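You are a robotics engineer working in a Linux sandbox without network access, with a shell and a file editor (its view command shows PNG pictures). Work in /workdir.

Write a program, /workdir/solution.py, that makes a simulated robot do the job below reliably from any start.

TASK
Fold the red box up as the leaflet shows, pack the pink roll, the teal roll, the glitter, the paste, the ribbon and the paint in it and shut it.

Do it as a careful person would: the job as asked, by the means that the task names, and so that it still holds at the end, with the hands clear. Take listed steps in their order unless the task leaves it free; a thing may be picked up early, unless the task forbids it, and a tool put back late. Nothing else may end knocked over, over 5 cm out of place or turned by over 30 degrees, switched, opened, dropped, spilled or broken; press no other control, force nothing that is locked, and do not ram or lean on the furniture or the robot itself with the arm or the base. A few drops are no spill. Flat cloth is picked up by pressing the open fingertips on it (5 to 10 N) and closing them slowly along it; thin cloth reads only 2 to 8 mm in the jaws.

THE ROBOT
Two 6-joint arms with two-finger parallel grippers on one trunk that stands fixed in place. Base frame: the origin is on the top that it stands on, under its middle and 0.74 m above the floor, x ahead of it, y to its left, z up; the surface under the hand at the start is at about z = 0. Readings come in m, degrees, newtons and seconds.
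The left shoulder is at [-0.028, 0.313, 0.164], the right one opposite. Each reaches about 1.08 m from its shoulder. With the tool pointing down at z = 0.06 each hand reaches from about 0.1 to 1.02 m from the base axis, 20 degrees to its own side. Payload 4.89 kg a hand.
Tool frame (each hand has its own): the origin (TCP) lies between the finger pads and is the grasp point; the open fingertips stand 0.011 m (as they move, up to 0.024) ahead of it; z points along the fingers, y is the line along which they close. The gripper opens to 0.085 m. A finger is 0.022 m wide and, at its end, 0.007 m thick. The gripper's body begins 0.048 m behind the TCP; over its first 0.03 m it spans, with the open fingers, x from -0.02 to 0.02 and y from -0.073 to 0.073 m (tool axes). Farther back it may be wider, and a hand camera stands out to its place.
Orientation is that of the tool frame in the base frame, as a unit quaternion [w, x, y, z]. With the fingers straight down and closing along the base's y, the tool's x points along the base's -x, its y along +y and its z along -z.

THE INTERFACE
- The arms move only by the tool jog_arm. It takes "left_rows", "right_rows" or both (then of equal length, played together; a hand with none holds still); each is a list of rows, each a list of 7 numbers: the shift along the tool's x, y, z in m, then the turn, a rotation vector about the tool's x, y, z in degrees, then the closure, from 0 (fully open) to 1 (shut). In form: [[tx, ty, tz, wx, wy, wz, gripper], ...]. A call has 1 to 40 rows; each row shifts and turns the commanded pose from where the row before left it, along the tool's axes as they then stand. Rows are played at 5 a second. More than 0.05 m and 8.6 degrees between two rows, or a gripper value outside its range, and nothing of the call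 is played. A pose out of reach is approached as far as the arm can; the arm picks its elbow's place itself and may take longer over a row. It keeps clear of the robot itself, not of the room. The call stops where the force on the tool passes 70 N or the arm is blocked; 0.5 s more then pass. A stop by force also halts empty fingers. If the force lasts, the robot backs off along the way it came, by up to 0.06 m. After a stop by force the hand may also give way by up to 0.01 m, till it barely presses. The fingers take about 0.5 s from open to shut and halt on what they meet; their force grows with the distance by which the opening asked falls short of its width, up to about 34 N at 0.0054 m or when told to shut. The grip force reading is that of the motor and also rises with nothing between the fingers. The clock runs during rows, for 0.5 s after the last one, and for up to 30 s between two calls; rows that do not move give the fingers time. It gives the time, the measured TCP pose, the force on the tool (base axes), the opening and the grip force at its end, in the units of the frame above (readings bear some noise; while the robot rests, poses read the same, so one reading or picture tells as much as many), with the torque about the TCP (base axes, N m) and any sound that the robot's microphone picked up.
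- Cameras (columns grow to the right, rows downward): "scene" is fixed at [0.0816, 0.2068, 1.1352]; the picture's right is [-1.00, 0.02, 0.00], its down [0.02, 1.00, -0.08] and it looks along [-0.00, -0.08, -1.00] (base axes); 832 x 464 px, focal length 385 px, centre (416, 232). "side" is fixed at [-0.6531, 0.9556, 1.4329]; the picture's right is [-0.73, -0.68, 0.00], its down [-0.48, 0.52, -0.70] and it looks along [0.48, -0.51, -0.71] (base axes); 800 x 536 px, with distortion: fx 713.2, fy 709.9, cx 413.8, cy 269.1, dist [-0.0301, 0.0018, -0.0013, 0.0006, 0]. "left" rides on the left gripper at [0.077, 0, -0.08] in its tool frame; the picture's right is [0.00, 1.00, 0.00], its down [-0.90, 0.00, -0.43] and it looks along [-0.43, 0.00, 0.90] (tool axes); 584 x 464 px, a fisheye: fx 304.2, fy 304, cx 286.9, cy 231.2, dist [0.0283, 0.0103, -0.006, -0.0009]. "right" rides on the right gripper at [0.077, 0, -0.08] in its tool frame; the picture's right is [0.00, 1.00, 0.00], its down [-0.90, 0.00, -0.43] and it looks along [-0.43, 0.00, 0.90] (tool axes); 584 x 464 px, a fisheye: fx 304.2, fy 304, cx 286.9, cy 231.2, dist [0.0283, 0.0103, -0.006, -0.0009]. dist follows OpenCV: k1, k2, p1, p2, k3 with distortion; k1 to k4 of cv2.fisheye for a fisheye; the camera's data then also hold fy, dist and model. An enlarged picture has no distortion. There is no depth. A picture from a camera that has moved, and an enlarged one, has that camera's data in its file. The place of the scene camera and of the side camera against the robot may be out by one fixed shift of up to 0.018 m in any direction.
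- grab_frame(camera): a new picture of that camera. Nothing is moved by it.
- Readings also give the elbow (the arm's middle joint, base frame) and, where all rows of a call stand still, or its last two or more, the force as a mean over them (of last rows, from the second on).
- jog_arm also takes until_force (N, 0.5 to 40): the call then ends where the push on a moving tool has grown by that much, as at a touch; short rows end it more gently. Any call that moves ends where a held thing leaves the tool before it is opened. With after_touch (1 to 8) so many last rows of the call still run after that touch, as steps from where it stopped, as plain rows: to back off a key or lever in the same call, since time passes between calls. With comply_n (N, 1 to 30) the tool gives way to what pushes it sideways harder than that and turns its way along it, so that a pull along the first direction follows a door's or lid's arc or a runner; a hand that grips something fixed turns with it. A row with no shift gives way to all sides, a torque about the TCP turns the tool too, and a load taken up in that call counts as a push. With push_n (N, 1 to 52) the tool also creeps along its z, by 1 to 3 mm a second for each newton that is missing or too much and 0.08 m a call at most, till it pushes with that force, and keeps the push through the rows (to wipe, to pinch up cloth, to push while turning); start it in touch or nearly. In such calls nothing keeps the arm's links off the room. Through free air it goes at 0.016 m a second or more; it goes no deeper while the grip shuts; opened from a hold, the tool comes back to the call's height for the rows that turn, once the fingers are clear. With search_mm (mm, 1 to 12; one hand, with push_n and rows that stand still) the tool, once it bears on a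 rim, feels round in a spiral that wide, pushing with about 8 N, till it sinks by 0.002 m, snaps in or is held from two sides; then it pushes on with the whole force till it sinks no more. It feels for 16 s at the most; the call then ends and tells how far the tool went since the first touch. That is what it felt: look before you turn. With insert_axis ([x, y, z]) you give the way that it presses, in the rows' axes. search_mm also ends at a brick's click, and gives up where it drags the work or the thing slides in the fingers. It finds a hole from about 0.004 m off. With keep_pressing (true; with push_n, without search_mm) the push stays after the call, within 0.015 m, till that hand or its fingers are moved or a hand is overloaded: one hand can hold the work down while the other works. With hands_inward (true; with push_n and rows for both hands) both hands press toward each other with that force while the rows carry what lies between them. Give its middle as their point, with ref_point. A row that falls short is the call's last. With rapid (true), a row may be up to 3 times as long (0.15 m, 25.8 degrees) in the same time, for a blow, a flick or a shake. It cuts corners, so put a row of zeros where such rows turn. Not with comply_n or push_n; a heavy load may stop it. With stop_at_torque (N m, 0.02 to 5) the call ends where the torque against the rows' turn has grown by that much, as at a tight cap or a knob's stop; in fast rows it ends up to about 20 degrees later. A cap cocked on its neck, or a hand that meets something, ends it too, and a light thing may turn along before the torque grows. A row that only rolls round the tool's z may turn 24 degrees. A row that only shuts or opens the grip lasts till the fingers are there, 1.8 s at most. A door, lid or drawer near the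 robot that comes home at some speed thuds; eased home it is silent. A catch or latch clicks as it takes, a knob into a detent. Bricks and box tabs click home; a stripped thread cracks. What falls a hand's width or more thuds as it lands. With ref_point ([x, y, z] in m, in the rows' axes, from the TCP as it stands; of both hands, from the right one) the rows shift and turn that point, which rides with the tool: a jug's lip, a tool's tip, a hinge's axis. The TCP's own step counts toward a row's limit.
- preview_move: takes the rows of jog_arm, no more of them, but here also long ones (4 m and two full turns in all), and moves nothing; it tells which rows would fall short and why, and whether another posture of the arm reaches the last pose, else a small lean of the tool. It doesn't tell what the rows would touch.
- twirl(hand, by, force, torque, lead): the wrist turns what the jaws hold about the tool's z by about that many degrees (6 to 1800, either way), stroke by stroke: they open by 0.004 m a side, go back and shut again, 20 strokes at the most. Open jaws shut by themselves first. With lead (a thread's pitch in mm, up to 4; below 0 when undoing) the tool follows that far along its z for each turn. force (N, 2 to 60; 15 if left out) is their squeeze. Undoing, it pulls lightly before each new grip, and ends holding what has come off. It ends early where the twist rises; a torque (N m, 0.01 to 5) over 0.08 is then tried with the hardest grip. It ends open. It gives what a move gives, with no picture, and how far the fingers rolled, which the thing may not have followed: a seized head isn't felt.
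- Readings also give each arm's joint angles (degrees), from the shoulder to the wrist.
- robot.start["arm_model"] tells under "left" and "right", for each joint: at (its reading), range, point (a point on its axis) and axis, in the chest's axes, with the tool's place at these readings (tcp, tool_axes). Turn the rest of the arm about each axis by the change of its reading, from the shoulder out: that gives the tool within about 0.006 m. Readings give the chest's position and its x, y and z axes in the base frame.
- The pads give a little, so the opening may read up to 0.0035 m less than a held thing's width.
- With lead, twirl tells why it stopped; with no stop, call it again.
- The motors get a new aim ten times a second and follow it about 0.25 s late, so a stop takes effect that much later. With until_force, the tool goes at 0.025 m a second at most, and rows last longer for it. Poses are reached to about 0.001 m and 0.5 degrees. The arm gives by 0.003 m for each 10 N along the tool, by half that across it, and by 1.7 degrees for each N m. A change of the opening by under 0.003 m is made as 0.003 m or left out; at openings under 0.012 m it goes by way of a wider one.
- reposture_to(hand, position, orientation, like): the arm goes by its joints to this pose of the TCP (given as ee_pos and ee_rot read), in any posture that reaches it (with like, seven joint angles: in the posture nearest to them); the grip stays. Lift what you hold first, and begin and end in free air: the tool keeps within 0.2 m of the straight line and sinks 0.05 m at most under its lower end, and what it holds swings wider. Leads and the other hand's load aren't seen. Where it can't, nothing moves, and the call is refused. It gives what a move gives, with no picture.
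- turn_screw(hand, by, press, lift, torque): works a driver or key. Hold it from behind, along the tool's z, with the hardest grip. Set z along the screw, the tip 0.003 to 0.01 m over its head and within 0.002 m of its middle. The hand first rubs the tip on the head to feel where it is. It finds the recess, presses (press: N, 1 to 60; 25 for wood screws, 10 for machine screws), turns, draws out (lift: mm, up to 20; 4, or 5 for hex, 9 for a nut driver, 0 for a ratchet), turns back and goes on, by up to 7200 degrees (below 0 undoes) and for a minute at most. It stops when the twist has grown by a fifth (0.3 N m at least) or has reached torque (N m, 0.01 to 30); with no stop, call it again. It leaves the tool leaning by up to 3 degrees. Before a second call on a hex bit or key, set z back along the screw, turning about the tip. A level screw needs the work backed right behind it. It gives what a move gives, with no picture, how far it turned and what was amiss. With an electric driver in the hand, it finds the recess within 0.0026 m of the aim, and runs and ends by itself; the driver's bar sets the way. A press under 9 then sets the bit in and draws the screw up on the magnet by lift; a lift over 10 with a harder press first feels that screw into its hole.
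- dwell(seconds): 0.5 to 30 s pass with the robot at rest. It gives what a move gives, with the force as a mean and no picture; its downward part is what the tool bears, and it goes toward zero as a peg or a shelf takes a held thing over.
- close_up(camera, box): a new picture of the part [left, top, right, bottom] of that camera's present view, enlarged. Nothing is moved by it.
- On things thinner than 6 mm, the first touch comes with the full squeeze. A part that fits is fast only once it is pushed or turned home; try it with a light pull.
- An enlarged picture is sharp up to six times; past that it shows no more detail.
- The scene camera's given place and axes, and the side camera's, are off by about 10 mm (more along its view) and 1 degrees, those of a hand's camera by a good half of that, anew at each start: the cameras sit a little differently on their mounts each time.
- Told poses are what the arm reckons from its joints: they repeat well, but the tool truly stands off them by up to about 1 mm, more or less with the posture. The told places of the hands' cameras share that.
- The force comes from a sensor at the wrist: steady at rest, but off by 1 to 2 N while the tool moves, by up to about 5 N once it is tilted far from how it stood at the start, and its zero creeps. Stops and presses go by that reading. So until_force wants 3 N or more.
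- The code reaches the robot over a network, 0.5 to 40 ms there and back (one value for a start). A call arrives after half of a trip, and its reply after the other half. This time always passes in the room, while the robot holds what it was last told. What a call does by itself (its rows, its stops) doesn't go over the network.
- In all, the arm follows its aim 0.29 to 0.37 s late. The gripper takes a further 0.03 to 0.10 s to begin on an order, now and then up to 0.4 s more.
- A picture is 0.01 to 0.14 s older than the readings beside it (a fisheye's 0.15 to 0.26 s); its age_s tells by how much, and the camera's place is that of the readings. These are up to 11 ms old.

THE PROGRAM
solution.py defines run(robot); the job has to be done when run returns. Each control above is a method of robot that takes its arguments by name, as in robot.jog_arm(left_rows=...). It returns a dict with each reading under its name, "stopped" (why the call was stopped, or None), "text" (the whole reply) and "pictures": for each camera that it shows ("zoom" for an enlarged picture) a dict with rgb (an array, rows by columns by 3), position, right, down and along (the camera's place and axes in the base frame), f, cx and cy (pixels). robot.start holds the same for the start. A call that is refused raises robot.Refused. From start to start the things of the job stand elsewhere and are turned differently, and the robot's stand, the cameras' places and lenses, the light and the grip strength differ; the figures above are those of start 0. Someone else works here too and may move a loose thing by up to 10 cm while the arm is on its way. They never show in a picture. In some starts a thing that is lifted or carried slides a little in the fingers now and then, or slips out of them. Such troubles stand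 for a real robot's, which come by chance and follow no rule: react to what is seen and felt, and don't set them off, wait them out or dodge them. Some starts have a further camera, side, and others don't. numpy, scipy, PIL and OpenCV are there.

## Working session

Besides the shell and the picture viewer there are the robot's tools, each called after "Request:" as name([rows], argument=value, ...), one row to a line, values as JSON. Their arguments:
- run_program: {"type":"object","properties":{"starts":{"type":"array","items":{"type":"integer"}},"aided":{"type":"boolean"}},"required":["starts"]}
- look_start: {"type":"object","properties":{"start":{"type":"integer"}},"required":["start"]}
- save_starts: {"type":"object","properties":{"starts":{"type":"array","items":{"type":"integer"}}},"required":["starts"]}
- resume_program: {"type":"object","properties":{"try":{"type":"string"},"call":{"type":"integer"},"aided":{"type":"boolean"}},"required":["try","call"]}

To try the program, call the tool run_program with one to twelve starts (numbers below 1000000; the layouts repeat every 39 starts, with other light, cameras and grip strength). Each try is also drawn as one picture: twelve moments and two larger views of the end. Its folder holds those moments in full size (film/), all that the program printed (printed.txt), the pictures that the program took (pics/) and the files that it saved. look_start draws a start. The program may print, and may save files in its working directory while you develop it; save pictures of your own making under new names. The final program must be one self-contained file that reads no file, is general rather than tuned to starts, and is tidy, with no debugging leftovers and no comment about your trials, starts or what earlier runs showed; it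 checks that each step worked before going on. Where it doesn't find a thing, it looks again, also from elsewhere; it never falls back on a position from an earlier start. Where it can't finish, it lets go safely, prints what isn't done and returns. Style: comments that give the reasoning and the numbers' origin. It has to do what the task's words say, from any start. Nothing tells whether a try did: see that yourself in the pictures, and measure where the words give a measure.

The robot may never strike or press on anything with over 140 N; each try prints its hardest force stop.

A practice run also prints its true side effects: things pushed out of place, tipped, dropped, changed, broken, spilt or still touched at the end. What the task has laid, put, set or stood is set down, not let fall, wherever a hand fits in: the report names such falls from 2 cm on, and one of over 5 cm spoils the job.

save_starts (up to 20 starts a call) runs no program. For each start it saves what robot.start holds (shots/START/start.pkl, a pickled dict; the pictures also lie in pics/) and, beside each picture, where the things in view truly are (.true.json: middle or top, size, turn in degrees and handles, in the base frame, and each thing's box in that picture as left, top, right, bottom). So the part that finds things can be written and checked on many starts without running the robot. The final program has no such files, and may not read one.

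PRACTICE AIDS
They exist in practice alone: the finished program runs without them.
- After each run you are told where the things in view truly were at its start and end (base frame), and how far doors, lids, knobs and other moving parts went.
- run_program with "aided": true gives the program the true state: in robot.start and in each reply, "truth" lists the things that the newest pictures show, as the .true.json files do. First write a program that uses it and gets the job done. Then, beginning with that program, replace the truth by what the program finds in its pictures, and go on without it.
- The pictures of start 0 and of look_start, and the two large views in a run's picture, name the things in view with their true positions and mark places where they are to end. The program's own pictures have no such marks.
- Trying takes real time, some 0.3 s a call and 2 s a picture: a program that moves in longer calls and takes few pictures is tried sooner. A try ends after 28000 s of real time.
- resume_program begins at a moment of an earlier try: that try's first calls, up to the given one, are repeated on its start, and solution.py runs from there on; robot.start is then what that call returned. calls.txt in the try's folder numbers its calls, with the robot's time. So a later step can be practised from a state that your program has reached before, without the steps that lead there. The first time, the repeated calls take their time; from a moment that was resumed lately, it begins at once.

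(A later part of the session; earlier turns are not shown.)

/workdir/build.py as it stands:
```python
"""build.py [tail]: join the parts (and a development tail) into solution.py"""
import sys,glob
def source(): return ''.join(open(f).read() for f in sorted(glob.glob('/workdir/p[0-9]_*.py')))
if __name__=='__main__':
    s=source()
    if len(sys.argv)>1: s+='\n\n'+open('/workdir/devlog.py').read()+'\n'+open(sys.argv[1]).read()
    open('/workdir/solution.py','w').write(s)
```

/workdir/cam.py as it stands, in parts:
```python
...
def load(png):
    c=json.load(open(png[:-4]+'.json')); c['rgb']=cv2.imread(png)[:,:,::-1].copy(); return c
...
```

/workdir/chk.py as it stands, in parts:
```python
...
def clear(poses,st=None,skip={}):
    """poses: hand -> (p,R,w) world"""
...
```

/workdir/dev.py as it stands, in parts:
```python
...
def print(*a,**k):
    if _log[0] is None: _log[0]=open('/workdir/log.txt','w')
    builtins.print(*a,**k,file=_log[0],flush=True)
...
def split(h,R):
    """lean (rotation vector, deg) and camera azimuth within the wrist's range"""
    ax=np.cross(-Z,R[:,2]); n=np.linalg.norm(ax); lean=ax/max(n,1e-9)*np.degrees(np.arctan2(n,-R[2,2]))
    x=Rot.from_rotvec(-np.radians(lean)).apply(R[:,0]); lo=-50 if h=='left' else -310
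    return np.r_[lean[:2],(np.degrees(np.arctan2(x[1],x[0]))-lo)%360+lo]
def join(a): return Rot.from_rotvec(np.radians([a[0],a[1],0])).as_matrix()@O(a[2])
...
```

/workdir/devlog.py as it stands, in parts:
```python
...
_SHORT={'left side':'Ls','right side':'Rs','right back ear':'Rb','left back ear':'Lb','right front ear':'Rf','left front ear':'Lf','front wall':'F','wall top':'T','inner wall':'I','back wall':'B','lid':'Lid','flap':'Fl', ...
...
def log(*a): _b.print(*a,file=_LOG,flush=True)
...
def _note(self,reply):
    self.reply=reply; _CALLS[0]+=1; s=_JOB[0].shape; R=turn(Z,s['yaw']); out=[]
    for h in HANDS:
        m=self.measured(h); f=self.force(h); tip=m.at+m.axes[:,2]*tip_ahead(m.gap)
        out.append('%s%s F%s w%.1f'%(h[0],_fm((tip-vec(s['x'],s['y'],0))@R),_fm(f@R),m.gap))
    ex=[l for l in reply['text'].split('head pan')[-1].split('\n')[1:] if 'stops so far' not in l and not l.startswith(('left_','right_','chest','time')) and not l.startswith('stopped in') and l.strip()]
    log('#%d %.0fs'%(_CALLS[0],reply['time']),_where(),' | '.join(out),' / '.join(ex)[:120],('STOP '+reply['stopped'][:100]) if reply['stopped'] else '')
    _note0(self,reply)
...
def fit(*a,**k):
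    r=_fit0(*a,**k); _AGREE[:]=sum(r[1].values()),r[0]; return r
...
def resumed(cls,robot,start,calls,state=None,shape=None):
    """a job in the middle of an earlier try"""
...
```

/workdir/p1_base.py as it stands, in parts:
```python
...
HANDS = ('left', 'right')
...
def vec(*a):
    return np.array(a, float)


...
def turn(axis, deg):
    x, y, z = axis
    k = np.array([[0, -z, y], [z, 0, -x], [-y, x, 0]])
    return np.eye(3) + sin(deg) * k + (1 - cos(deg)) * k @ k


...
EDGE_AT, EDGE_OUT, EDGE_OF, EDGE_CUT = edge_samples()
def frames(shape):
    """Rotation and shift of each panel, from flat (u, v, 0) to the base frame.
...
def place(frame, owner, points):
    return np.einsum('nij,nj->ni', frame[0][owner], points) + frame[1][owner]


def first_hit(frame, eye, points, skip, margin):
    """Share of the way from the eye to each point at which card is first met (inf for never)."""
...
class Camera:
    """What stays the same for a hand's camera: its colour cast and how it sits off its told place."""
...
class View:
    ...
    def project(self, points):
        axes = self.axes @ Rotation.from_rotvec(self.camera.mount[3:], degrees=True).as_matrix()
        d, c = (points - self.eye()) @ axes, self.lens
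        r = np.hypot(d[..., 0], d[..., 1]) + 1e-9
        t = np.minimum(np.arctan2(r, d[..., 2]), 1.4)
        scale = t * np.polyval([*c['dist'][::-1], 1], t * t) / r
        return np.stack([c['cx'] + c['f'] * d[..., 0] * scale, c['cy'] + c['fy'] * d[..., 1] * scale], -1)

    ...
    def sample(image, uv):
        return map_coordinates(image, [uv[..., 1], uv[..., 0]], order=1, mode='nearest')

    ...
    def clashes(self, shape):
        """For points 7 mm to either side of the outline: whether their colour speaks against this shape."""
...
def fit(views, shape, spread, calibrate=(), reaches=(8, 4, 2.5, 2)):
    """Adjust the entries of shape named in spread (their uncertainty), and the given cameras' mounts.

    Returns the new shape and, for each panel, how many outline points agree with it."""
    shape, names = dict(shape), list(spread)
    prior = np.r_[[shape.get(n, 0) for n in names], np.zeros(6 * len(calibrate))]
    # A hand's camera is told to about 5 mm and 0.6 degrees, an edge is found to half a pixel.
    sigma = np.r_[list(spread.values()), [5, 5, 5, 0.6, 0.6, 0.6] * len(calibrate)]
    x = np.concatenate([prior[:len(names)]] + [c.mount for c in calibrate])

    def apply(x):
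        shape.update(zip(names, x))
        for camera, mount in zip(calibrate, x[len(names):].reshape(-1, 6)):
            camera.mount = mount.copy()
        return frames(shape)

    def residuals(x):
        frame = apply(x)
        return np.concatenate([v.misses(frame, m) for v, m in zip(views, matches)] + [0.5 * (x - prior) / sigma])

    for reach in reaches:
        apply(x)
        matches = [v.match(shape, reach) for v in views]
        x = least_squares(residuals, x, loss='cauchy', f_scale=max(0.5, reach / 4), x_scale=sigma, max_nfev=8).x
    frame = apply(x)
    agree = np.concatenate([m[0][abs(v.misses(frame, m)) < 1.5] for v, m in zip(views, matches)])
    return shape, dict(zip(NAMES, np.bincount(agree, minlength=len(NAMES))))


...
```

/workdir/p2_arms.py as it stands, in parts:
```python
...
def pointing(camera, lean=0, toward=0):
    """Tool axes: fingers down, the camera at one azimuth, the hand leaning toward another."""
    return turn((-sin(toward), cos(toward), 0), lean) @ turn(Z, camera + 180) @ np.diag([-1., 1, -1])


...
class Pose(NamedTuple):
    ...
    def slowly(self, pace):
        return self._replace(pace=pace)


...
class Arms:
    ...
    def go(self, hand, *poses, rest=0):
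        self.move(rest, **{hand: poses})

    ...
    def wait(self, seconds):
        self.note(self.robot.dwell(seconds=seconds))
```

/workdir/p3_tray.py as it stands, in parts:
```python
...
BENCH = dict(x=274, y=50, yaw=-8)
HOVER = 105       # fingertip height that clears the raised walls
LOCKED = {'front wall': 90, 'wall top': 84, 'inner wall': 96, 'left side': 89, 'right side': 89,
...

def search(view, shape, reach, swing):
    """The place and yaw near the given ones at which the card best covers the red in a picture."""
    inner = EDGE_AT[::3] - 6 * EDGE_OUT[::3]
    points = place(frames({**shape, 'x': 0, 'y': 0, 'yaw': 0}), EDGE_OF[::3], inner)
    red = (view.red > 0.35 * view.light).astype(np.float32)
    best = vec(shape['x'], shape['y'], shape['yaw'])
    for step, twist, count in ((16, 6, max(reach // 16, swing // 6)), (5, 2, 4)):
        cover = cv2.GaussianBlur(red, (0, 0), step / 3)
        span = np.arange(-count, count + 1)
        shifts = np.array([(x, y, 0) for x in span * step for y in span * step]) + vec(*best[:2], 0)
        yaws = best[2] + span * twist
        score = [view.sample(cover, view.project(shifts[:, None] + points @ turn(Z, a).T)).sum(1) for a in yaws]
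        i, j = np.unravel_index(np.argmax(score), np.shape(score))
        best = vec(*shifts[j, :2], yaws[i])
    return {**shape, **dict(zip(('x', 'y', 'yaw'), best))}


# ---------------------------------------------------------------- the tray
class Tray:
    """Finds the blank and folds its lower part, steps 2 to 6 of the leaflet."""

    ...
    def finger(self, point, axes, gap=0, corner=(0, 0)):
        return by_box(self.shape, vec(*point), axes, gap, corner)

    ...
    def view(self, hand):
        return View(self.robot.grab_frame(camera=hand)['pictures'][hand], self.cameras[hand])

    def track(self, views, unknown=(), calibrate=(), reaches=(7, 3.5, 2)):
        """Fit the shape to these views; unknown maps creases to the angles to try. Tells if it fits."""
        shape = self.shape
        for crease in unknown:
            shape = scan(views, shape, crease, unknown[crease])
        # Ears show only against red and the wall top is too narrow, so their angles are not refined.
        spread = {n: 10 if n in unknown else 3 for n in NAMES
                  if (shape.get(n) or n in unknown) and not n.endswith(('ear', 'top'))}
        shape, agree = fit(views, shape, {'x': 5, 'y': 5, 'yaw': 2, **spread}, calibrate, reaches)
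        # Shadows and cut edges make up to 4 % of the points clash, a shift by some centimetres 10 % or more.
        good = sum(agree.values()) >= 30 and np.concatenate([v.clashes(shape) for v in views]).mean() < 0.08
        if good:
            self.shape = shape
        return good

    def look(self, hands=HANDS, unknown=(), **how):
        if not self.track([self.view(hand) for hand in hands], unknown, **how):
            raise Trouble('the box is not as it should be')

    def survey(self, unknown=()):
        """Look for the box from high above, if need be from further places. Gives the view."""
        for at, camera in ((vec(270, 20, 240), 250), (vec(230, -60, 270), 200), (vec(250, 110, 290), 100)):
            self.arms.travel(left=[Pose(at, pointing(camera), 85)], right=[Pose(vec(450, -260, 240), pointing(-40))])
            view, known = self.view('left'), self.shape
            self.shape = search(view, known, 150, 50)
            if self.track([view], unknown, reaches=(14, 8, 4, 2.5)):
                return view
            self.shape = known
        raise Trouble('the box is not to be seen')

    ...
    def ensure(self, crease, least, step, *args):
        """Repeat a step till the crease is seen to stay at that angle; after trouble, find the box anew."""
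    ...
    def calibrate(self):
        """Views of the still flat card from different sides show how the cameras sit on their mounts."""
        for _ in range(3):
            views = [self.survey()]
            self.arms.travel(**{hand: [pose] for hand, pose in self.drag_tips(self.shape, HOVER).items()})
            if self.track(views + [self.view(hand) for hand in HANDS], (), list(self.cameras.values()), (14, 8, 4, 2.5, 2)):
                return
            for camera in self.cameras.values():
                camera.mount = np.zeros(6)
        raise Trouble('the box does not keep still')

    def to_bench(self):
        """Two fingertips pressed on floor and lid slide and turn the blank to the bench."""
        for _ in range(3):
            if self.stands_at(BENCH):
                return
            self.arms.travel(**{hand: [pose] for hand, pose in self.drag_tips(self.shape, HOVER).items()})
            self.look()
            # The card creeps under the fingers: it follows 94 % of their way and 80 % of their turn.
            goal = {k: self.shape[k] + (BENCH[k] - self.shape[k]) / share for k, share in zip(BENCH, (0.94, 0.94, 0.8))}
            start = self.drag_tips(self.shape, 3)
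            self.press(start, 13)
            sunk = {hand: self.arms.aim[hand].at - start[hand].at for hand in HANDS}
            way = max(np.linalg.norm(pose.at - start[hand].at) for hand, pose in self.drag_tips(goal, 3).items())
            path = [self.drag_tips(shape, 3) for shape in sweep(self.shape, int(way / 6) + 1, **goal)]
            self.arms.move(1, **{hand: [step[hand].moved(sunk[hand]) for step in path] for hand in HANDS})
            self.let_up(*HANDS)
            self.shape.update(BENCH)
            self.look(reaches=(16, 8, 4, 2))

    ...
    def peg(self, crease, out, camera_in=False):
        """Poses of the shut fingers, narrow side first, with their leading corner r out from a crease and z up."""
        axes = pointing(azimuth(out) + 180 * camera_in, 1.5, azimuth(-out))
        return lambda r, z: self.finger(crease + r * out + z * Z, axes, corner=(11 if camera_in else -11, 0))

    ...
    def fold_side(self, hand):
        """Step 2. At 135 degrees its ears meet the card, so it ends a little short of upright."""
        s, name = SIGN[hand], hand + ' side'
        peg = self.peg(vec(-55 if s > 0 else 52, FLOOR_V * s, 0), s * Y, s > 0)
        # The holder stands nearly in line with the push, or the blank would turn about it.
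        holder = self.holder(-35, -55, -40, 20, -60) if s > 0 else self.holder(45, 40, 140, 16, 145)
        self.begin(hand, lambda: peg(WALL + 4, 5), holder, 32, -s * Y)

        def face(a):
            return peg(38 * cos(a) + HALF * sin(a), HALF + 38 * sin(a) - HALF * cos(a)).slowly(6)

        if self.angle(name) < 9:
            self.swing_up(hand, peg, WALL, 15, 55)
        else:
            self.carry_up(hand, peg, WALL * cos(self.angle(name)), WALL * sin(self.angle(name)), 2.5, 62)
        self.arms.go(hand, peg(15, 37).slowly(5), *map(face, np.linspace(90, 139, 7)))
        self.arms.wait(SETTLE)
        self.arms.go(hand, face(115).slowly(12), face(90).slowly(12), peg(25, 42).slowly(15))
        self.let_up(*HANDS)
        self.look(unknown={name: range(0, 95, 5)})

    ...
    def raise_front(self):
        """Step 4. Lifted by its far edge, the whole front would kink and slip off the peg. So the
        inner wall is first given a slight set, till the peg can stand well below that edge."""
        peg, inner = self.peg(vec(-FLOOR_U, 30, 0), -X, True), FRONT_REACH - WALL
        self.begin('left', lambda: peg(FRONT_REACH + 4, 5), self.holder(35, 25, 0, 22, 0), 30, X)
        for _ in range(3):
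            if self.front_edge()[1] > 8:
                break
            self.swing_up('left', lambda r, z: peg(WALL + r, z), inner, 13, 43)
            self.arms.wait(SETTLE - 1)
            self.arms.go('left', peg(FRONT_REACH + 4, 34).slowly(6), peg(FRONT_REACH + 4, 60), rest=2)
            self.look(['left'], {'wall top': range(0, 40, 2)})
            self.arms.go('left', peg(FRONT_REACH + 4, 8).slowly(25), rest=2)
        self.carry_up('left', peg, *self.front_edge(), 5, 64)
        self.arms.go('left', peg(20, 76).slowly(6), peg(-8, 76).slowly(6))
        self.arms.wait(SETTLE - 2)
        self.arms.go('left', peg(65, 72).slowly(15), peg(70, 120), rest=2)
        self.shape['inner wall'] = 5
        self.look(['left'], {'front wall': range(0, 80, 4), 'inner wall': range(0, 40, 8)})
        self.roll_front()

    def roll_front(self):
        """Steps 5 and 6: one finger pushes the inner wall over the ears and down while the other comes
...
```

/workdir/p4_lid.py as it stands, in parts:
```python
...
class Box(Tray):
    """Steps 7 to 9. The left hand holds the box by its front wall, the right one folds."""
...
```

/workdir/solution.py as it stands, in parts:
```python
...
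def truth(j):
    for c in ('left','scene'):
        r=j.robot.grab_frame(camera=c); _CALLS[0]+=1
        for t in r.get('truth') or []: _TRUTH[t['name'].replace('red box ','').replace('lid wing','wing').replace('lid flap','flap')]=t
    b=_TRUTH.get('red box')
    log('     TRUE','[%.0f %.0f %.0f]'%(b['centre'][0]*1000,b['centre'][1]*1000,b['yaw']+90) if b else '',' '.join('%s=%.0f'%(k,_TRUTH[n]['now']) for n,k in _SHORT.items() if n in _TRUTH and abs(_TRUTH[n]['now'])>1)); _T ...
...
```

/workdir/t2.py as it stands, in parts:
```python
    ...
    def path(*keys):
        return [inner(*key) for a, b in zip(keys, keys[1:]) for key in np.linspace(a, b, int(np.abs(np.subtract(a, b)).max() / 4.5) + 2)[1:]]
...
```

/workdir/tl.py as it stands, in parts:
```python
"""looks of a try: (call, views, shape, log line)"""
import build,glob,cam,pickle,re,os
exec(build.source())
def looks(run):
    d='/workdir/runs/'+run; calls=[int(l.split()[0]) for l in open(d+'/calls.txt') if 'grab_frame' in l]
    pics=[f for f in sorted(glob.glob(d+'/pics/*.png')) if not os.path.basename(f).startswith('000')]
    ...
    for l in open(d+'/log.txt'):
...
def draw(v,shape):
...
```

View /workdir/runs/026_start1/film.png

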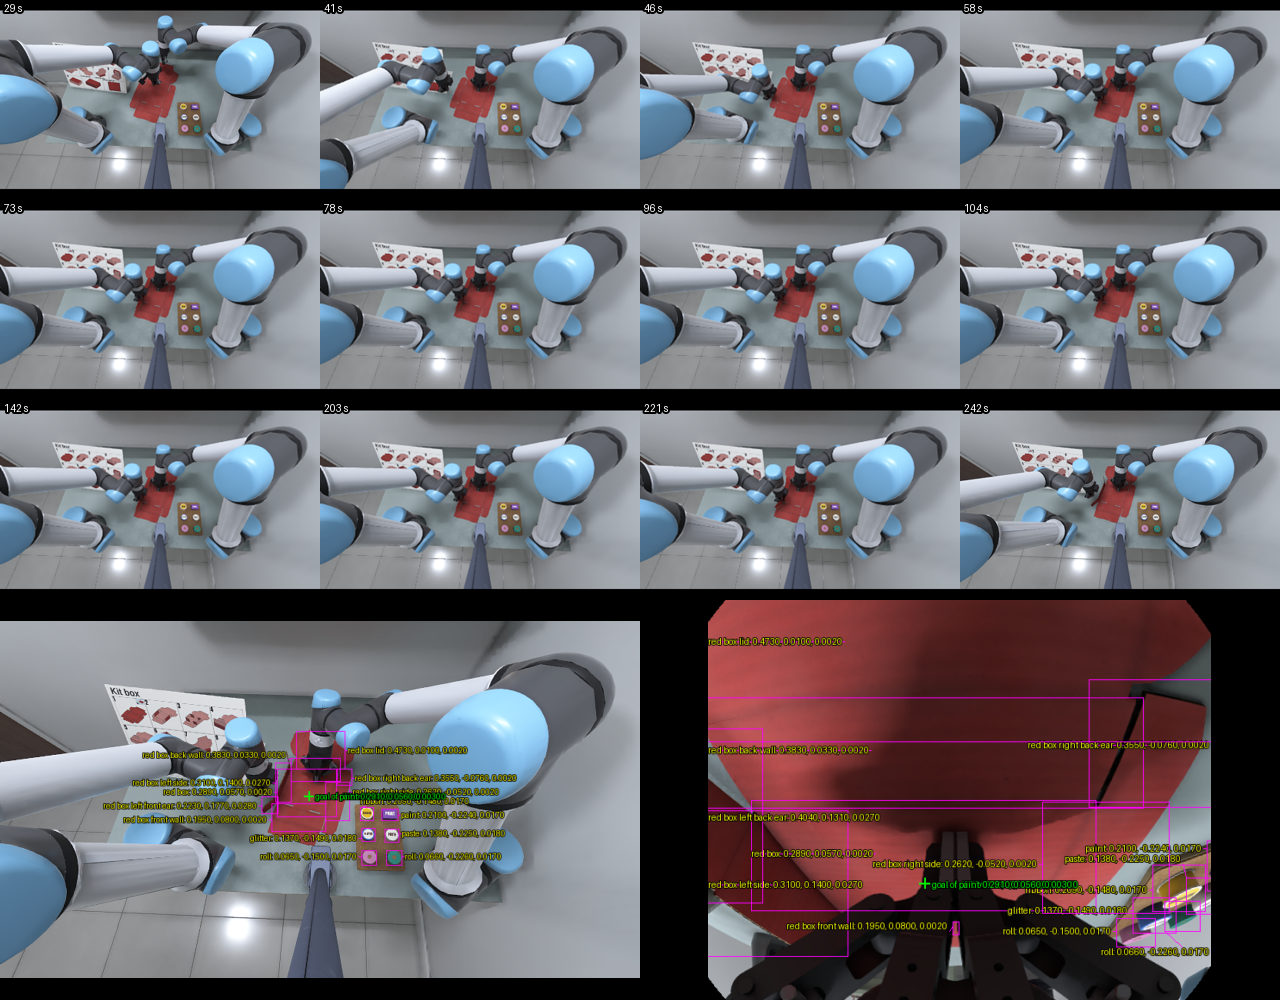

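```bash
cd /workdir
python3 - <<'E'
s=open('p3_tray.py').read()
a=s.index('def search('); b=s.index('# ---------------------------------------------------------------- the tray')
s=s[:a]+'''def search(view, shape, reach, swing):
    """The place and yaw near the given ones at which red lies within the card's outline and not outside it."""
    frame = frames({**shape, 'x': 0, 'y': 0, 'yaw': 0})
    points = np.vstack([place(frame, EDGE_OF[::3], (EDGE_AT + side * EDGE_OUT)[::3]) for side in (-8, 8)])
    weight = np.where(np.isfinite(first_hit(frame, 300 * Z, points, -1, 0)), 1, -1)
    # Dark things (the post, the fingers) may hide the card, so they count neither way.
    red = np.where(view.red > 0.35 * view.light, 1, -1.0 * (view.light > 150)).astype(np.float32)
    best = vec(shape['x'], shape['y'], shape['yaw'])
    for step, twist, count in ((16, 6, max(reach // 16, swing // 6)), (5, 2, 4)):
        cover = cv2.GaussianBlur(red, (0, 0), step / 3)
        span = np.arange(-count, count + 1)
        shifts = np.array([(x, y, 0) for x in span * step for y in span * step]) + vec(*best[:2], 0)
        yaws = best[2] + span * twist
        score = [view.sample(cover, view.project(shifts[:, None] + points @ turn(Z, a).T)) @ weight for a in yaws]
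        i, j = np.unravel_index(np.argmax(score), np.shape(score))
        best = vec(*shifts[j, :2], yaws[i])
    return {**shape, **dict(zip(('x', 'y', 'yaw'), best))}


'''+s[b:]
open('p3_tray.py','w').write(s)
E
cat > ts.py <<'E'
from tl import *
import time
def one(pic,pic0,truth,tag):
    v=View(pic,Camera(pic0)); t=time.time(); s=search(v,dict(x=200,y=50,yaw=0),150,50); t=time.time()-t
    f,ag=fit([v],s,{'x':5,'y':5,'yaw':2},(),(14,8,4,2.5))
    print(tag,'%.0f %.0f %.0f'%(s['x'],s['y'],s['yaw']),'fit %.0f %.0f %.0f'%(f['x'],f['y'],f['yaw']),sum(ag.values()),'%.2f'%v.clashes(f).mean(),truth,'%.1fs'%t)
for r,fs in (('033_start17',('002','005','007')),('033_start35',('002',)),('033_start9',('002',)),('033_start8',('002',))):
    for f in fs: one(cam.load(f'runs/{r}/pics/{f}_left.png'),cam.load(f'runs/{r}/pics/000_left.png'),re.search(r'\[[-\d ]+\]',[l for l in open(f'runs/{r}/log.txt') if 'LOOK' in l][0])[0],r)
for d in sorted(glob.glob('runs/031_start*')):
    st,vs=pickle.load(open(d+'/views.pkl','rb'))
    for h,p,tr in vs[:1]:
        b=[t for t in tr if t['name']=='red box'][0]
        one(p,st['pictures'][h],np.round([b['centre'][0]*1000,b['centre'][1]*1000,b['yaw']+90]),d[5:])
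E
python3 ts.py
```

```text
033_start17 152 71 12 fit 148 71 13 74 0.09 [150 68 13] 1.2s
033_start17 189 66 14 fit 164 64 13 54 0.09 [150 68 13] 0.9s
033_start17 137 56 14 fit 134 54 13 90 0.08 [150 68 13] 0.6s
033_start35 168 93 -2 fit 167 94 -3 168 0.00 [160 96 -3] 1.2s
033_start9 189 55 0 fit 187 58 -0 274 0.01 [180 64 0] 0.7sTraceback (most recent call last):
  File "/workdir/ts.py", line 8, in <module>
    for f in fs: one(cam.load(f'runs/{r}/pics/{f}_left.png'),cam.load(f'runs/{r}/pics/000_left.png'),re.search(r'\[[-\d ]+\]',[l for l in open(f'runs/{r}/log.txt') if 'LOOK' in l][0])[0],r)
                     ~~~~~~~~^^^^^^^^^^^^^^^^^^^^^^^^^^^^^^^
  File "/workdir/cam.py", line 15, in load
    c=json.load(open(png[:-4]+'.json')); c['rgb']=cv2.imread(png)[:,:,::-1].copy(); return c
                ~~~~^^^^^^^^^^^^^^^^^^
FileNotFoundError: [Errno 2] No such file or directory: 'runs/033_start8/pics/002_left.json'
```

```bash
cd /workdir; cat > /tmp/a.py <<'E'
import sys; sys.path.insert(0,'/workdir')
from tl import *
r='033_start17'; p0=cam.load(f'runs/{r}/pics/000_left.png'); ims=[]
for f in ('002','007'):
    v=View(cam.load(f'runs/{r}/pics/{f}_left.png'),Camera(p0)); s=dict(x=150,y=68,yaw=13)
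    ims.append(draw(v,s)); print(v.camera.gain,{k:v.lens[k] for k in ('position','f','cx','cy','along')})
cv2.imwrite('/tmp/m.png',np.hstack(ims))
E
python3 /tmp/a.py; head -8 runs/032_start17/log.txt | cut -c1-140; python3 - <<'E'
import json
for t in json.load(open('/workdir/shots/17/pics/000_scene.true.json'))[:30] if isinstance(json.load(open('/workdir/shots/17/pics/000_scene.true.json')),list) else json.load(open('/workdir/shots/17/pics/000_scene.true.json')).items(): print(str(t)[:200])
E
```

```text
[1.2096775 1.1904762 1.1904762] {'position': [0.2436, -0.0513, 0.3168], 'f': 304.2, 'cx': 286.9, 'cy': 231.2, 'along': [0.1449, 0.4015, -0.9044]}
[1.2096775 1.1904762 1.1904762] {'position': [0.2355, 0.1834, 0.3668], 'f': 304.2, 'cx': 286.9, 'cy': 231.2, 'along': [0.0761, -0.4275, -0.9008]}
#1 5s survey:515 l(69.8 -29.9 230.3) F(0.5 -0.2 -0.1) w85.0 | r(249.4 -309.7 215.9) F(0.1 -0.4 -0.1) w0.0 left_ee_pos: [0.2698, 0.0201, 0.24
  #2 LOOK survey:518 ok 47 171.3 76.6 13.0 [150 68 13] 
#3 9s drag:531 l(24.5 -50.1 104.1) F(0.1 -0.3 0.3) w0.0 | r(224.2 -50.0 106.2) F(0.3 -0.4 -0.1) w0.0 left_ee_pos: [0.2064, 0.0333, 0.1278] /
  #5 LOOK drag:532 ok 669 148.3 67.5 13.0 [150 68 13] 
#6 12s press:547 l(25.3 -50.3 2.8) F(-1.6 3.4 13.9) w0.0 | r(224.2 -49.8 4.2) F(-2.9 -2.1 13.3) w0.0 left_ee_pos: [0.1841, 0.0241, 0.0265] /
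#7 18s drag:539 l(126.8 -99.6 2.8) F(-5.1 0.9 13.8) w0.0 | r(311.1 -175.8 4.4) F(-2.9 4.6 10.7) w0.0 left_ee_pos: [0.2943, -0.0012, 0.0265] 
#8 21s drag:540 l(127.6 -99.1 108.0) F(0.2 -0.9 -0.1) w0.0 | r(310.8 -177.5 109.8) F(0.2 -0.2 0.0) w0.0 left_ee_pos: [0.2948, -0.0005, 0.131
  #10 LOOK drag:542 ok 440 266.4 50.3 -6.2 [268 51 -6] 
('time_s', 0.0)
('things', [{'name': 'red box', 'centre': [0.15, 0.068, 0.002], 'size': [0.173, 0.143, 0.003], 'yaw': -77.0, 'tilt': 0, 'foot_top_z': [0.0, 0.003], 'box': [332, 228, 455, 344]}, {'name': 'roll', 'cent
```

View /tmp/m.png

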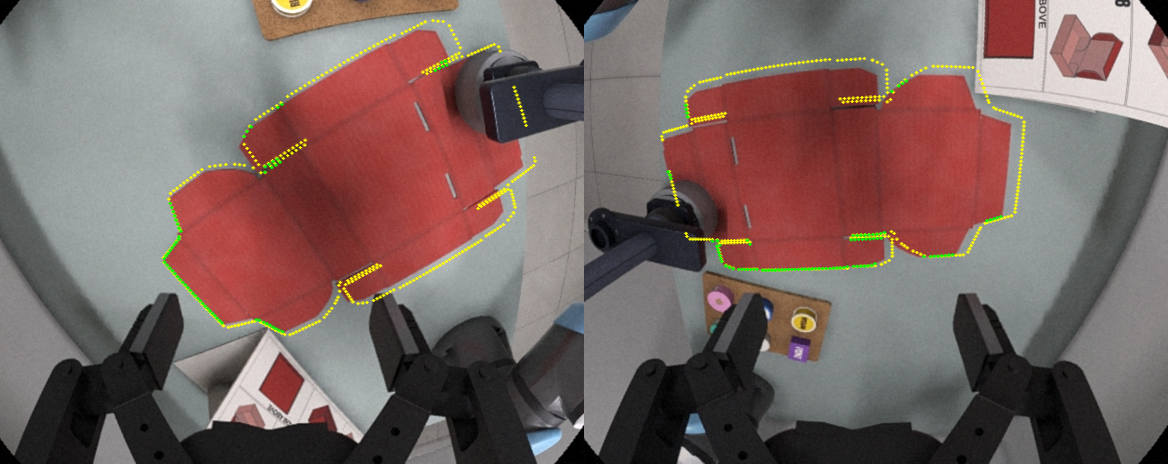

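```bash
cd /workdir; python3 - <<'E'
import pickle,glob,numpy as np
for f in sorted(glob.glob('runs/03[23]_start*/state_5.pkl')):
    s,c,a=pickle.load(open(f,'rb')); print(f,{h:np.round(m,1).tolist() for h,(g,m) in c.items()})
E
python3 - <<'E'
s=open('/workdir/p1_base.py').read()
s=s.replace("""    # A hand's camera is told to about 5 mm and 0.6 degrees, an edge is found to half a pixel.
    sigma = np.r_[list(spread.values()), [5, 5, 5, 0.6, 0.6, 0.6] * len(calibrate)]""","""    # A hand's camera is told to about 5 mm (more along its view) and 0.6 degrees; an edge is found to half a pixel.
    sigma = np.r_[list(spread.values()), [5, 5, 10, 0.6, 0.6, 0.6] * len(calibrate)]""")
open('/workdir/p1_base.py','w').write(s)
E
cat > ts.py <<'E'
from tl import *
import time
def one(pic,pic0,truth,tag):
    v=View(pic,Camera(pic0)); t=time.time(); s=search(v,dict(x=200,y=50,yaw=0),150,50); t=time.time()-t
    f,ag=fit([v],s,{'x':10,'y':10,'yaw':2},[v.camera],(20,14,8,4,2.5))
    print(tag,'%.0f %.0f %.0f'%(s['x'],s['y'],s['yaw']),'fit %.0f %.0f %.0f'%(f['x'],f['y'],f['yaw']),sum(ag.values()),'%.2f'%v.clashes(f).mean(),truth,v.camera.mount.round(1))
for r,fs in (('033_start17',(1,2,3)),('033_start35',(1,)),('033_start9',(1,)),('033_start8',(1,))):
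    P=sorted(glob.glob(f'runs/{r}/pics/*left.png'))
    for f in fs: one(cam.load(P[f]),cam.load(P[0]),re.search(r'\[[-\d ]+\]',[l for l in open(f'runs/{r}/log.txt') if 'LOOK' in l][0])[0],r)
for d in sorted(glob.glob('runs/031_start*')):
    st,vs=pickle.load(open(d+'/views.pkl','rb'))
    for h,p,tr in vs[:1]:
        b=[t for t in tr if t['name']=='red box'][0]
        one(p,st['pictures'][h],np.round([b['centre'][0]*1000,b['centre'][1]*1000,b['yaw']+90]),d[5:])
E
python3 ts.py
```

```text
runs/032_start17/state_5.pkl {'left': [5.1, -4.5, -18.2, -0.3, 0.4, 0.3], 'right': [1.8, 1.3, -1.1, 0.8, 0.2, -0.0]}
runs/032_start35/state_5.pkl {'left': [6.3, -0.7, 4.2, 0.2, 0.0, 0.1], 'right': [-3.2, 6.5, 11.9, -0.1, 0.1, -0.0]}
runs/032_start8/state_5.pkl {'left': [-0.3, -5.9, -14.0, -0.9, 0.2, 0.1], 'right': [-2.2, 7.3, -13.3, 0.4, -0.6, -0.7]}
runs/032_start9/state_5.pkl {'left': [3.9, -1.5, 3.0, -0.5, 0.6, 0.2], 'right': [1.9, -0.9, -5.5, -0.4, 0.2, -0.4]}
runs/033_start35/state_5.pkl {'left': [6.3, -0.7, 4.2, 0.2, 0.0, 0.1], 'right': [-3.2, 6.4, 11.9, -0.1, 0.1, -0.0]}
runs/033_start8/state_5.pkl {'left': [-0.4, -6.0, -13.9, -0.9, 0.2, 0.1], 'right': [-2.5, 7.5, -13.2, 0.4, -0.6, -0.8]}
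runs/033_start9/state_5.pkl {'left': [3.9, -1.5, 3.0, -0.5, 0.6, 0.2], 'right': [1.8, -0.7, -5.5, -0.4, 0.2, -0.4]}
033_start17 152 71 12 fit 155 70 13 265 0.02 [150 68 13] [  0.7   0.7 -16.6  -0.2   0.3   0.2]
033_start17 189 66 14 fit 157 64 13 251 0.02 [150 68 13] [  0.    2.2 -15.9  -0.4   0.3   0.1]
033_start17 137 56 14 fit 143 61 13 274 0.02 [150 68 13] [ -1.4   1.8 -16.2  -0.2   0.4   0.1]
033_start35 168 93 -2 fit 166 93 -3 270 0.01 [160 96 -3] [-0.5 -0.3  3.7  0.3 -0.  -0.1]
033_start9 189 55 0 fit 184 61 -0 277 0.01 [180 64 0] [-1.5 -1.2  2.7 -0.5  0.7  0.2]
033_start8 179 93 -2 fit 184 99 -2 266 0.01 [183 95 -2] [  0.6  -0.9 -12.3  -0.8   0.2   0. ]
031_start0 179 61 2 fit 177 62 3 272 0.02 [173.  63.   2.] [-0.6  0.1 -4.2 -0.4  0.1  0.2]
031_start10 168 88 -22 fit 167 86 -21 275 0.01 [167.  87. -21.] [-0.2  0.4  0.3  0.3 -0.1  0. ]
031_start11 146 71 6 fit 148 71 6 262 0.02 [144.  75.   6.] [ 0.4  0.6 -4.1  0.  -0.4 -0.1]
031_start12 195 98 -8 fit 192 100 -8 276 0.01 [188. 100.  -7.] [-0.6 -1.2  5.1 -0.1 -0.   0.1]
031_start2 163 82 -8 fit 163 76 -8 264 0.01 [167.  75.  -8.] [ 0.1  1.2  1.5  0.8 -0.2 -0. ]
031_start3 179 71 -2 fit 184 70 -1 268 0.02 [184.  71.  -1.] [  1.1   1.2 -12.3  -0.2  -0.5  -0.1]
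031_start4 194 93 -8 fit 189 94 -7 276 0.01 [184. 100.  -7.] [-1.1 -0.6  1.5 -0.2  0.1  0.1]
031_start5 146 71 0 fit 142 75 -0 252 0.01 [142.  84.  -1.] [-0.8 -1.2  0.7 -0.5  0.2  0.1]
031_start6 184 72 -4 fit 183 71 -5 278 0.01 [185.  76.  -5.] [-0.2  0.6 -3.3  0.2  0.1 -0. ]
031_start7 173 88 -4 fit 169 93 -5 264 0.02 [168. 102.  -5.] [-1.  -1.8  5.  -0.5  0.3  0. ]
031_start8 179 88 0 fit 182 98 -2 270 0.01 [183.  95.  -2.] [  0.8  -1.  -12.4  -0.8   0.2  -0.1]
031_start9 189 61 0 fit 184 63 -0 281 0.01 [180.  64.   0.] [-1.2 -0.7  2.5 -0.4  0.7  0.2]
```

```bash
cd /workdir; python3 - <<'E'
s=open('p3_tray.py').read()
s=s.replace("""        shape, agree = fit(views, shape, {'x': 5, 'y': 5, 'yaw': 2, **spread}, calibrate, reaches)
""","""        mounts = [camera.mount for camera in calibrate]
        shape, agree = fit(views, shape, {'x': 8, 'y': 8, 'yaw': 2, **spread}, calibrate, reaches)
""")
s=s.replace("""        if good:
            self.shape = shape
        return good
""","""        if good:
            self.shape = shape
        else:
            for camera, mount in zip(calibrate, mounts):
                camera.mount = mount
        return good
""")
s=s.replace("def survey(self, unknown=()):","def survey(self, unknown=(), calibrate=()):")
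s=s.replace("if self.track([view], unknown, reaches=(14, 8, 4, 2.5)):","if self.track([view], unknown, calibrate, WIDE):")
s=s.replace("views = [self.survey()]","views = [self.survey((), [self.cameras['left']])]")
s=s.replace("""list(self.cameras.values()), (14, 8, 4, 2.5, 2)):
                return
            for camera in self.cameras.values():
                camera.mount = np.zeros(6)
""","""list(self.cameras.values()), WIDE):
                return
""")
s=s.replace("HOVER = 105 ","WIDE = (20, 14, 8, 4, 2.5, 2)      # mm, round by round, for a fit that starts far off\nHOVER = 105 ")
s=s.replace("self.look(reaches=(16, 8, 4, 2))","self.look(reaches=WIDE)")
s=s.replace('''"""Step 2. At 135 degrees its ears meet the card, so it ends a little short of upright."""''','''"""Step 2. It has to end upright, or its ears would stand higher than the wall top. From 135 degrees
        on they bear on the card and the arm gives, so 157 degrees are asked to get 146."""''')
s=s.replace("np.linspace(90, 139, 7)","np.linspace(90, 157, 9)")
s=s.replace("self.arms.go(hand, face(115).slowly(12), face(90).slowly(12), peg(25, 42).slowly(15))","self.arms.go(hand, *[face(a).slowly(12) for a in (140, 120, 100, 80)], peg(25, 42).slowly(15))")
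s=s.replace("self.look(unknown={name: range(0, 95, 5)})","self.look(unknown={name: range(0, 100, 5)})")
s=s.replace("""'inner wall': range(0, 40, 8)})
        self.roll_front()
""","""'inner wall': range(0, 40, 8)})
""")
open('p3_tray.py','w').write(s)
d=open('devlog.py').read()
d=d.replace("and 'stops so far'","and 'stops so far'").replace("if 'stops so far' not in l and","if 'stops so far' not in l and 'joints allow' not in l and")
d+='''def truth(j,cams=('left',)):
    for c in cams:
        r=j.robot.grab_frame(camera=c); _CALLS[0]+=1
        for t in r.get('truth') or []: _TRUTH[t['name'].replace('red box ','').replace('lid wing','wing').replace('lid flap','flap')]=t
    b=_TRUTH.get('red box')
    log('     #%d TRUE'%_CALLS[0],'[%.0f %.0f %.0f]'%(b['centre'][0]*1000,b['centre'][1]*1000,b['yaw']+90) if b else '',' '.join('%s=%.0f'%(k,_TRUTH[n]['now']) for n,k in _SHORT.items() if n in _TRUTH and abs(_TRUTH[n]['now'])>1)); _TRUTH.clear()
def at_state(cls,robot,run,call,keep=()):
    j=resumed(cls,robot,int(run.split('start')[1]),call,'%s/state_%d.pkl'%(run,call))
    for h in keep: j.arms.aim[h]=Pose(*_pickle.load(open('/workdir/runs/%s/state_%d.pkl'%(run,call),'rb'))[2][h])
    return j
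'''
open('devlog.py','w').write(d)
E
cat > t2.py <<'E'
def roll(self):
    j=self; arms=j.arms
    def inner(u, z, gap=0, lean=0, pace=5):
        return self.finger((u, 5, z), pointing(90, lean, 180), gap, (0, gap / 2)).slowly(pace)
    def path(*keys):
        return [inner(*key) for a, b in zip(keys, keys[1:]) for key in np.linspace(a, b, int(np.abs(np.subtract(a, b)).max() / 4.5) + 2)[1:]]
    def steps(*K):
        for a,b in zip(K,K[1:]):
            arms.go('left',*path(a,b),rest=1); truth(j)
    arms.go('left', inner(-150, 120, pace=45), inner(-150, 72, pace=25), inner(-105, 80, pace=10)); truth(j)
    steps((-105,80,0,0),(-78,90,0,0),(-65,88,0,0),(-53,82,0,0),(-44,72,0,0),(-39,60,0,0),(-38,50,0,0),(-39,41,0,0))
    arms.wait(3)
    steps((-39,41,0,0),(-42,52,0,0),(-58,62,0,0),(-58,62,46,5),(-58,61,50,25),(-40,50,38,25),(-45,35,31,13),(-47,24,28,0))
def run(robot):
    j=Box(robot)
    try:
        j.calibrate()
        for h in HANDS: j.ensure(h+' side',65,j.fold_side,h)
        for e,s in(('front','left'),('front','right'),('back','right'),('back','left')): j.ensure(f'{s} {e} ear',60,j.fold_ear,s,e)
        j.raise_front(); roll(j)
    except Trouble as t:
        log('TROUBLE',t); print('TROUBLE',t); truth(j,HANDS)
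E
python3 build.py t2.py; python3 -c "import solution"; cat dry2.py | head -40
```

```text
"""dry run of the final parts: all moves are taken as done"""
import build,pickle
exec(build.source())
S0=pickle.load(open('/workdir/shots/1/start.pkl','rb'))
class Fake:
    def __init__(s,start): s.start=dict(start,text='',stopped=None); s.t=0
    def jog_arm(s,**k): s.t+=0.5+0.2*len(k.get('left_rows') or k['right_rows']); return s.start
    def dwell(s,seconds): s.t+=seconds+0.5; return s.start
LOG=[]
import env
WHICH=[slice(None)]
def gaps(row):
    out=[]; B={}
    for h,p in row.items():
        b,sp=arm_body(h,p); H=env.hand(p); A=B[h]=np.vstack([b[b[:,3]>41],H]); x,y,z,r=A.T
        out+=[(sp,h[0]+' joint'),(between(A,POST),h[0]+' post'),(env.leaf(A,WHICH[0]).min(),h[0]+' leaf'),(env.board(H,WHICH[0]).min()+BOARD_OK[0],h[0]+' board'),
              ((y+540-r).min(),h[0]+' wallR'),((735-x-r).min(),h[0]+' wallF'),((np.hypot(np.maximum(520-x,0),np.maximum(470-z,0))-r).min(),h[0]+' shelf'),(H[48:,2].min()+20,h[0]+' table')]
    if len(B)>1: out.append((between(*B.values()),'arms'))
    return min(out)
BOARD_OK=[0]
def _move(self,rest=0,**ways):
    import sys
    rows,room=self.plan(ways); f=sys._getframe(1)
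    while f.f_code.co_name in('go','press','begin','_press','_swing','let_up','travel'): f=f.f_back
    if rows:
        w=min(map(gaps,rows[::-1])); LOG.append((round(w[0]),w[1],f.f_code.co_name,f.f_lineno,round(room))); self.aim=dict(rows[-1]); self.trace+=rows
    self.robot.t+=0.5+0.2*(len(rows)+rest)
Arms.move=_move; Arms.trace=[]; Arms.note=lambda s,r:None
def _press(self,touching,force,**others):
    self.arms.move(2,**others,**{h:[p.moved(5*Z).slowly(25),p.moved(-Z*0).slowly(1.5)] for h,p in touching.items()})
def _swing(self,hand,peg,depth,push,angle):
    self.arms.go(hand,peg(depth+4,0),rest=14); self.arms.go(hand,*[peg(depth*cos(a),depth*sin(a)) for a in range(1,angle+1,6)])
EXPECT={'inner wall':8,'side':78,'ear':82,'wall top':14,'front wall':48,'back wall':40,'wing':87,'flap':76,'lid':0}
Tray.view=lambda *a:None; Tray.track=lambda *a,**k:True; search=lambda v,s,*a:s
def _look(self,hands=HANDS,unknown=(),**k):
    for n in unknown: self.shape[n]=next(v for k,v in EXPECT.items() if n.endswith(k))
Tray.press=_press; Tray.swing_up=_swing; Tray.look=_look
def report(n=3):
    by={}
    for r in LOG: by.setdefault(r[2],[]).append(r)
```

```bash
cd /workdir; sed -n 40,80p dry2.py; timeout 500 python3 dry2.py 2>&1 | tail -20
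```

```text
    for r in LOG: by.setdefault(r[2],[]).append(r)
    for k,v in by.items(): print('  ',k,[(r[0],r[1],r[3]) for r in sorted(v)[:n]],'guard',min(r[4] for r in v))
def tray(j):
    for h in HANDS: j.fold_side(h)
    for e,s in(('front','left'),('front','right'),('back','right'),('back','left')): j.fold_ear(s,e)
    j.raise_front()
def card(shape):
    P=place(frames(shape),EDGE_OF,EDGE_AT); return np.c_[P,0*P[:,0]]
if __name__=='__main__':
    for k in range(39):
        LOG.clear(); WHICH[0]=slice(k,k+1); r=Fake(pickle.load(open(f'shots/{k}/start.pkl','rb'))); j=Tray(r); j.shape=s0=dict(zip(('x','y','yaw'),env.BOX[k]))
        c=[card(s) for s in sweep(s0,10,**BENCH)]; c0=card(s0)
        j.calibrate(); j.to_bench(); min(LOG)[0]<18 and print(k,env.BOX[k],min(LOG),'card leaf %.0f->%.0f board %.0f->%.0f'%(env.leaf(c0,WHICH[0])[0],min(env.leaf(x,WHICH[0])[0] for x in c),env.board(c0,WHICH[0])[0],min(env.board(x,WHICH[0])[0] for x in c)))
    LOG.clear(); WHICH[0]=slice(None); tray(j); report(4)
1 [154.  68. -15.] (14, 'l post', 'to_bench', 602, 12) card leaf 77->62 board 21->19
6 [185.  76.  -5.] (13, 'l shelf', 'survey', 548, 13) card leaf 18->17 board 44->25
15 [151.  84. -13.] (17, 'l post', 'to_bench', 602, 13) card leaf 33->22 board 45->33
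35 [160.  96.  -3.] (17, 'l leaf', 'to_bench', 606, 37) card leaf 1->4 board 60->21
   fold_side [(15, 'arms', 702), (18, 'arms', 704), (20, 'l leaf', 693), (20, 'l leaf', 693)] guard 19
   fold_ear [(15, 'arms', 724), (15, 'l post', 724), (15, 'r leaf', 723), (16, 'r leaf', 723)] guard 5
   raise_front [(10, 'l post', 740), (10, 'l post', 740), (10, 'l post', 748), (11, 'l post', 744)] guard 10
   carry_up [(11, 'l post', 683)] guard 11
```

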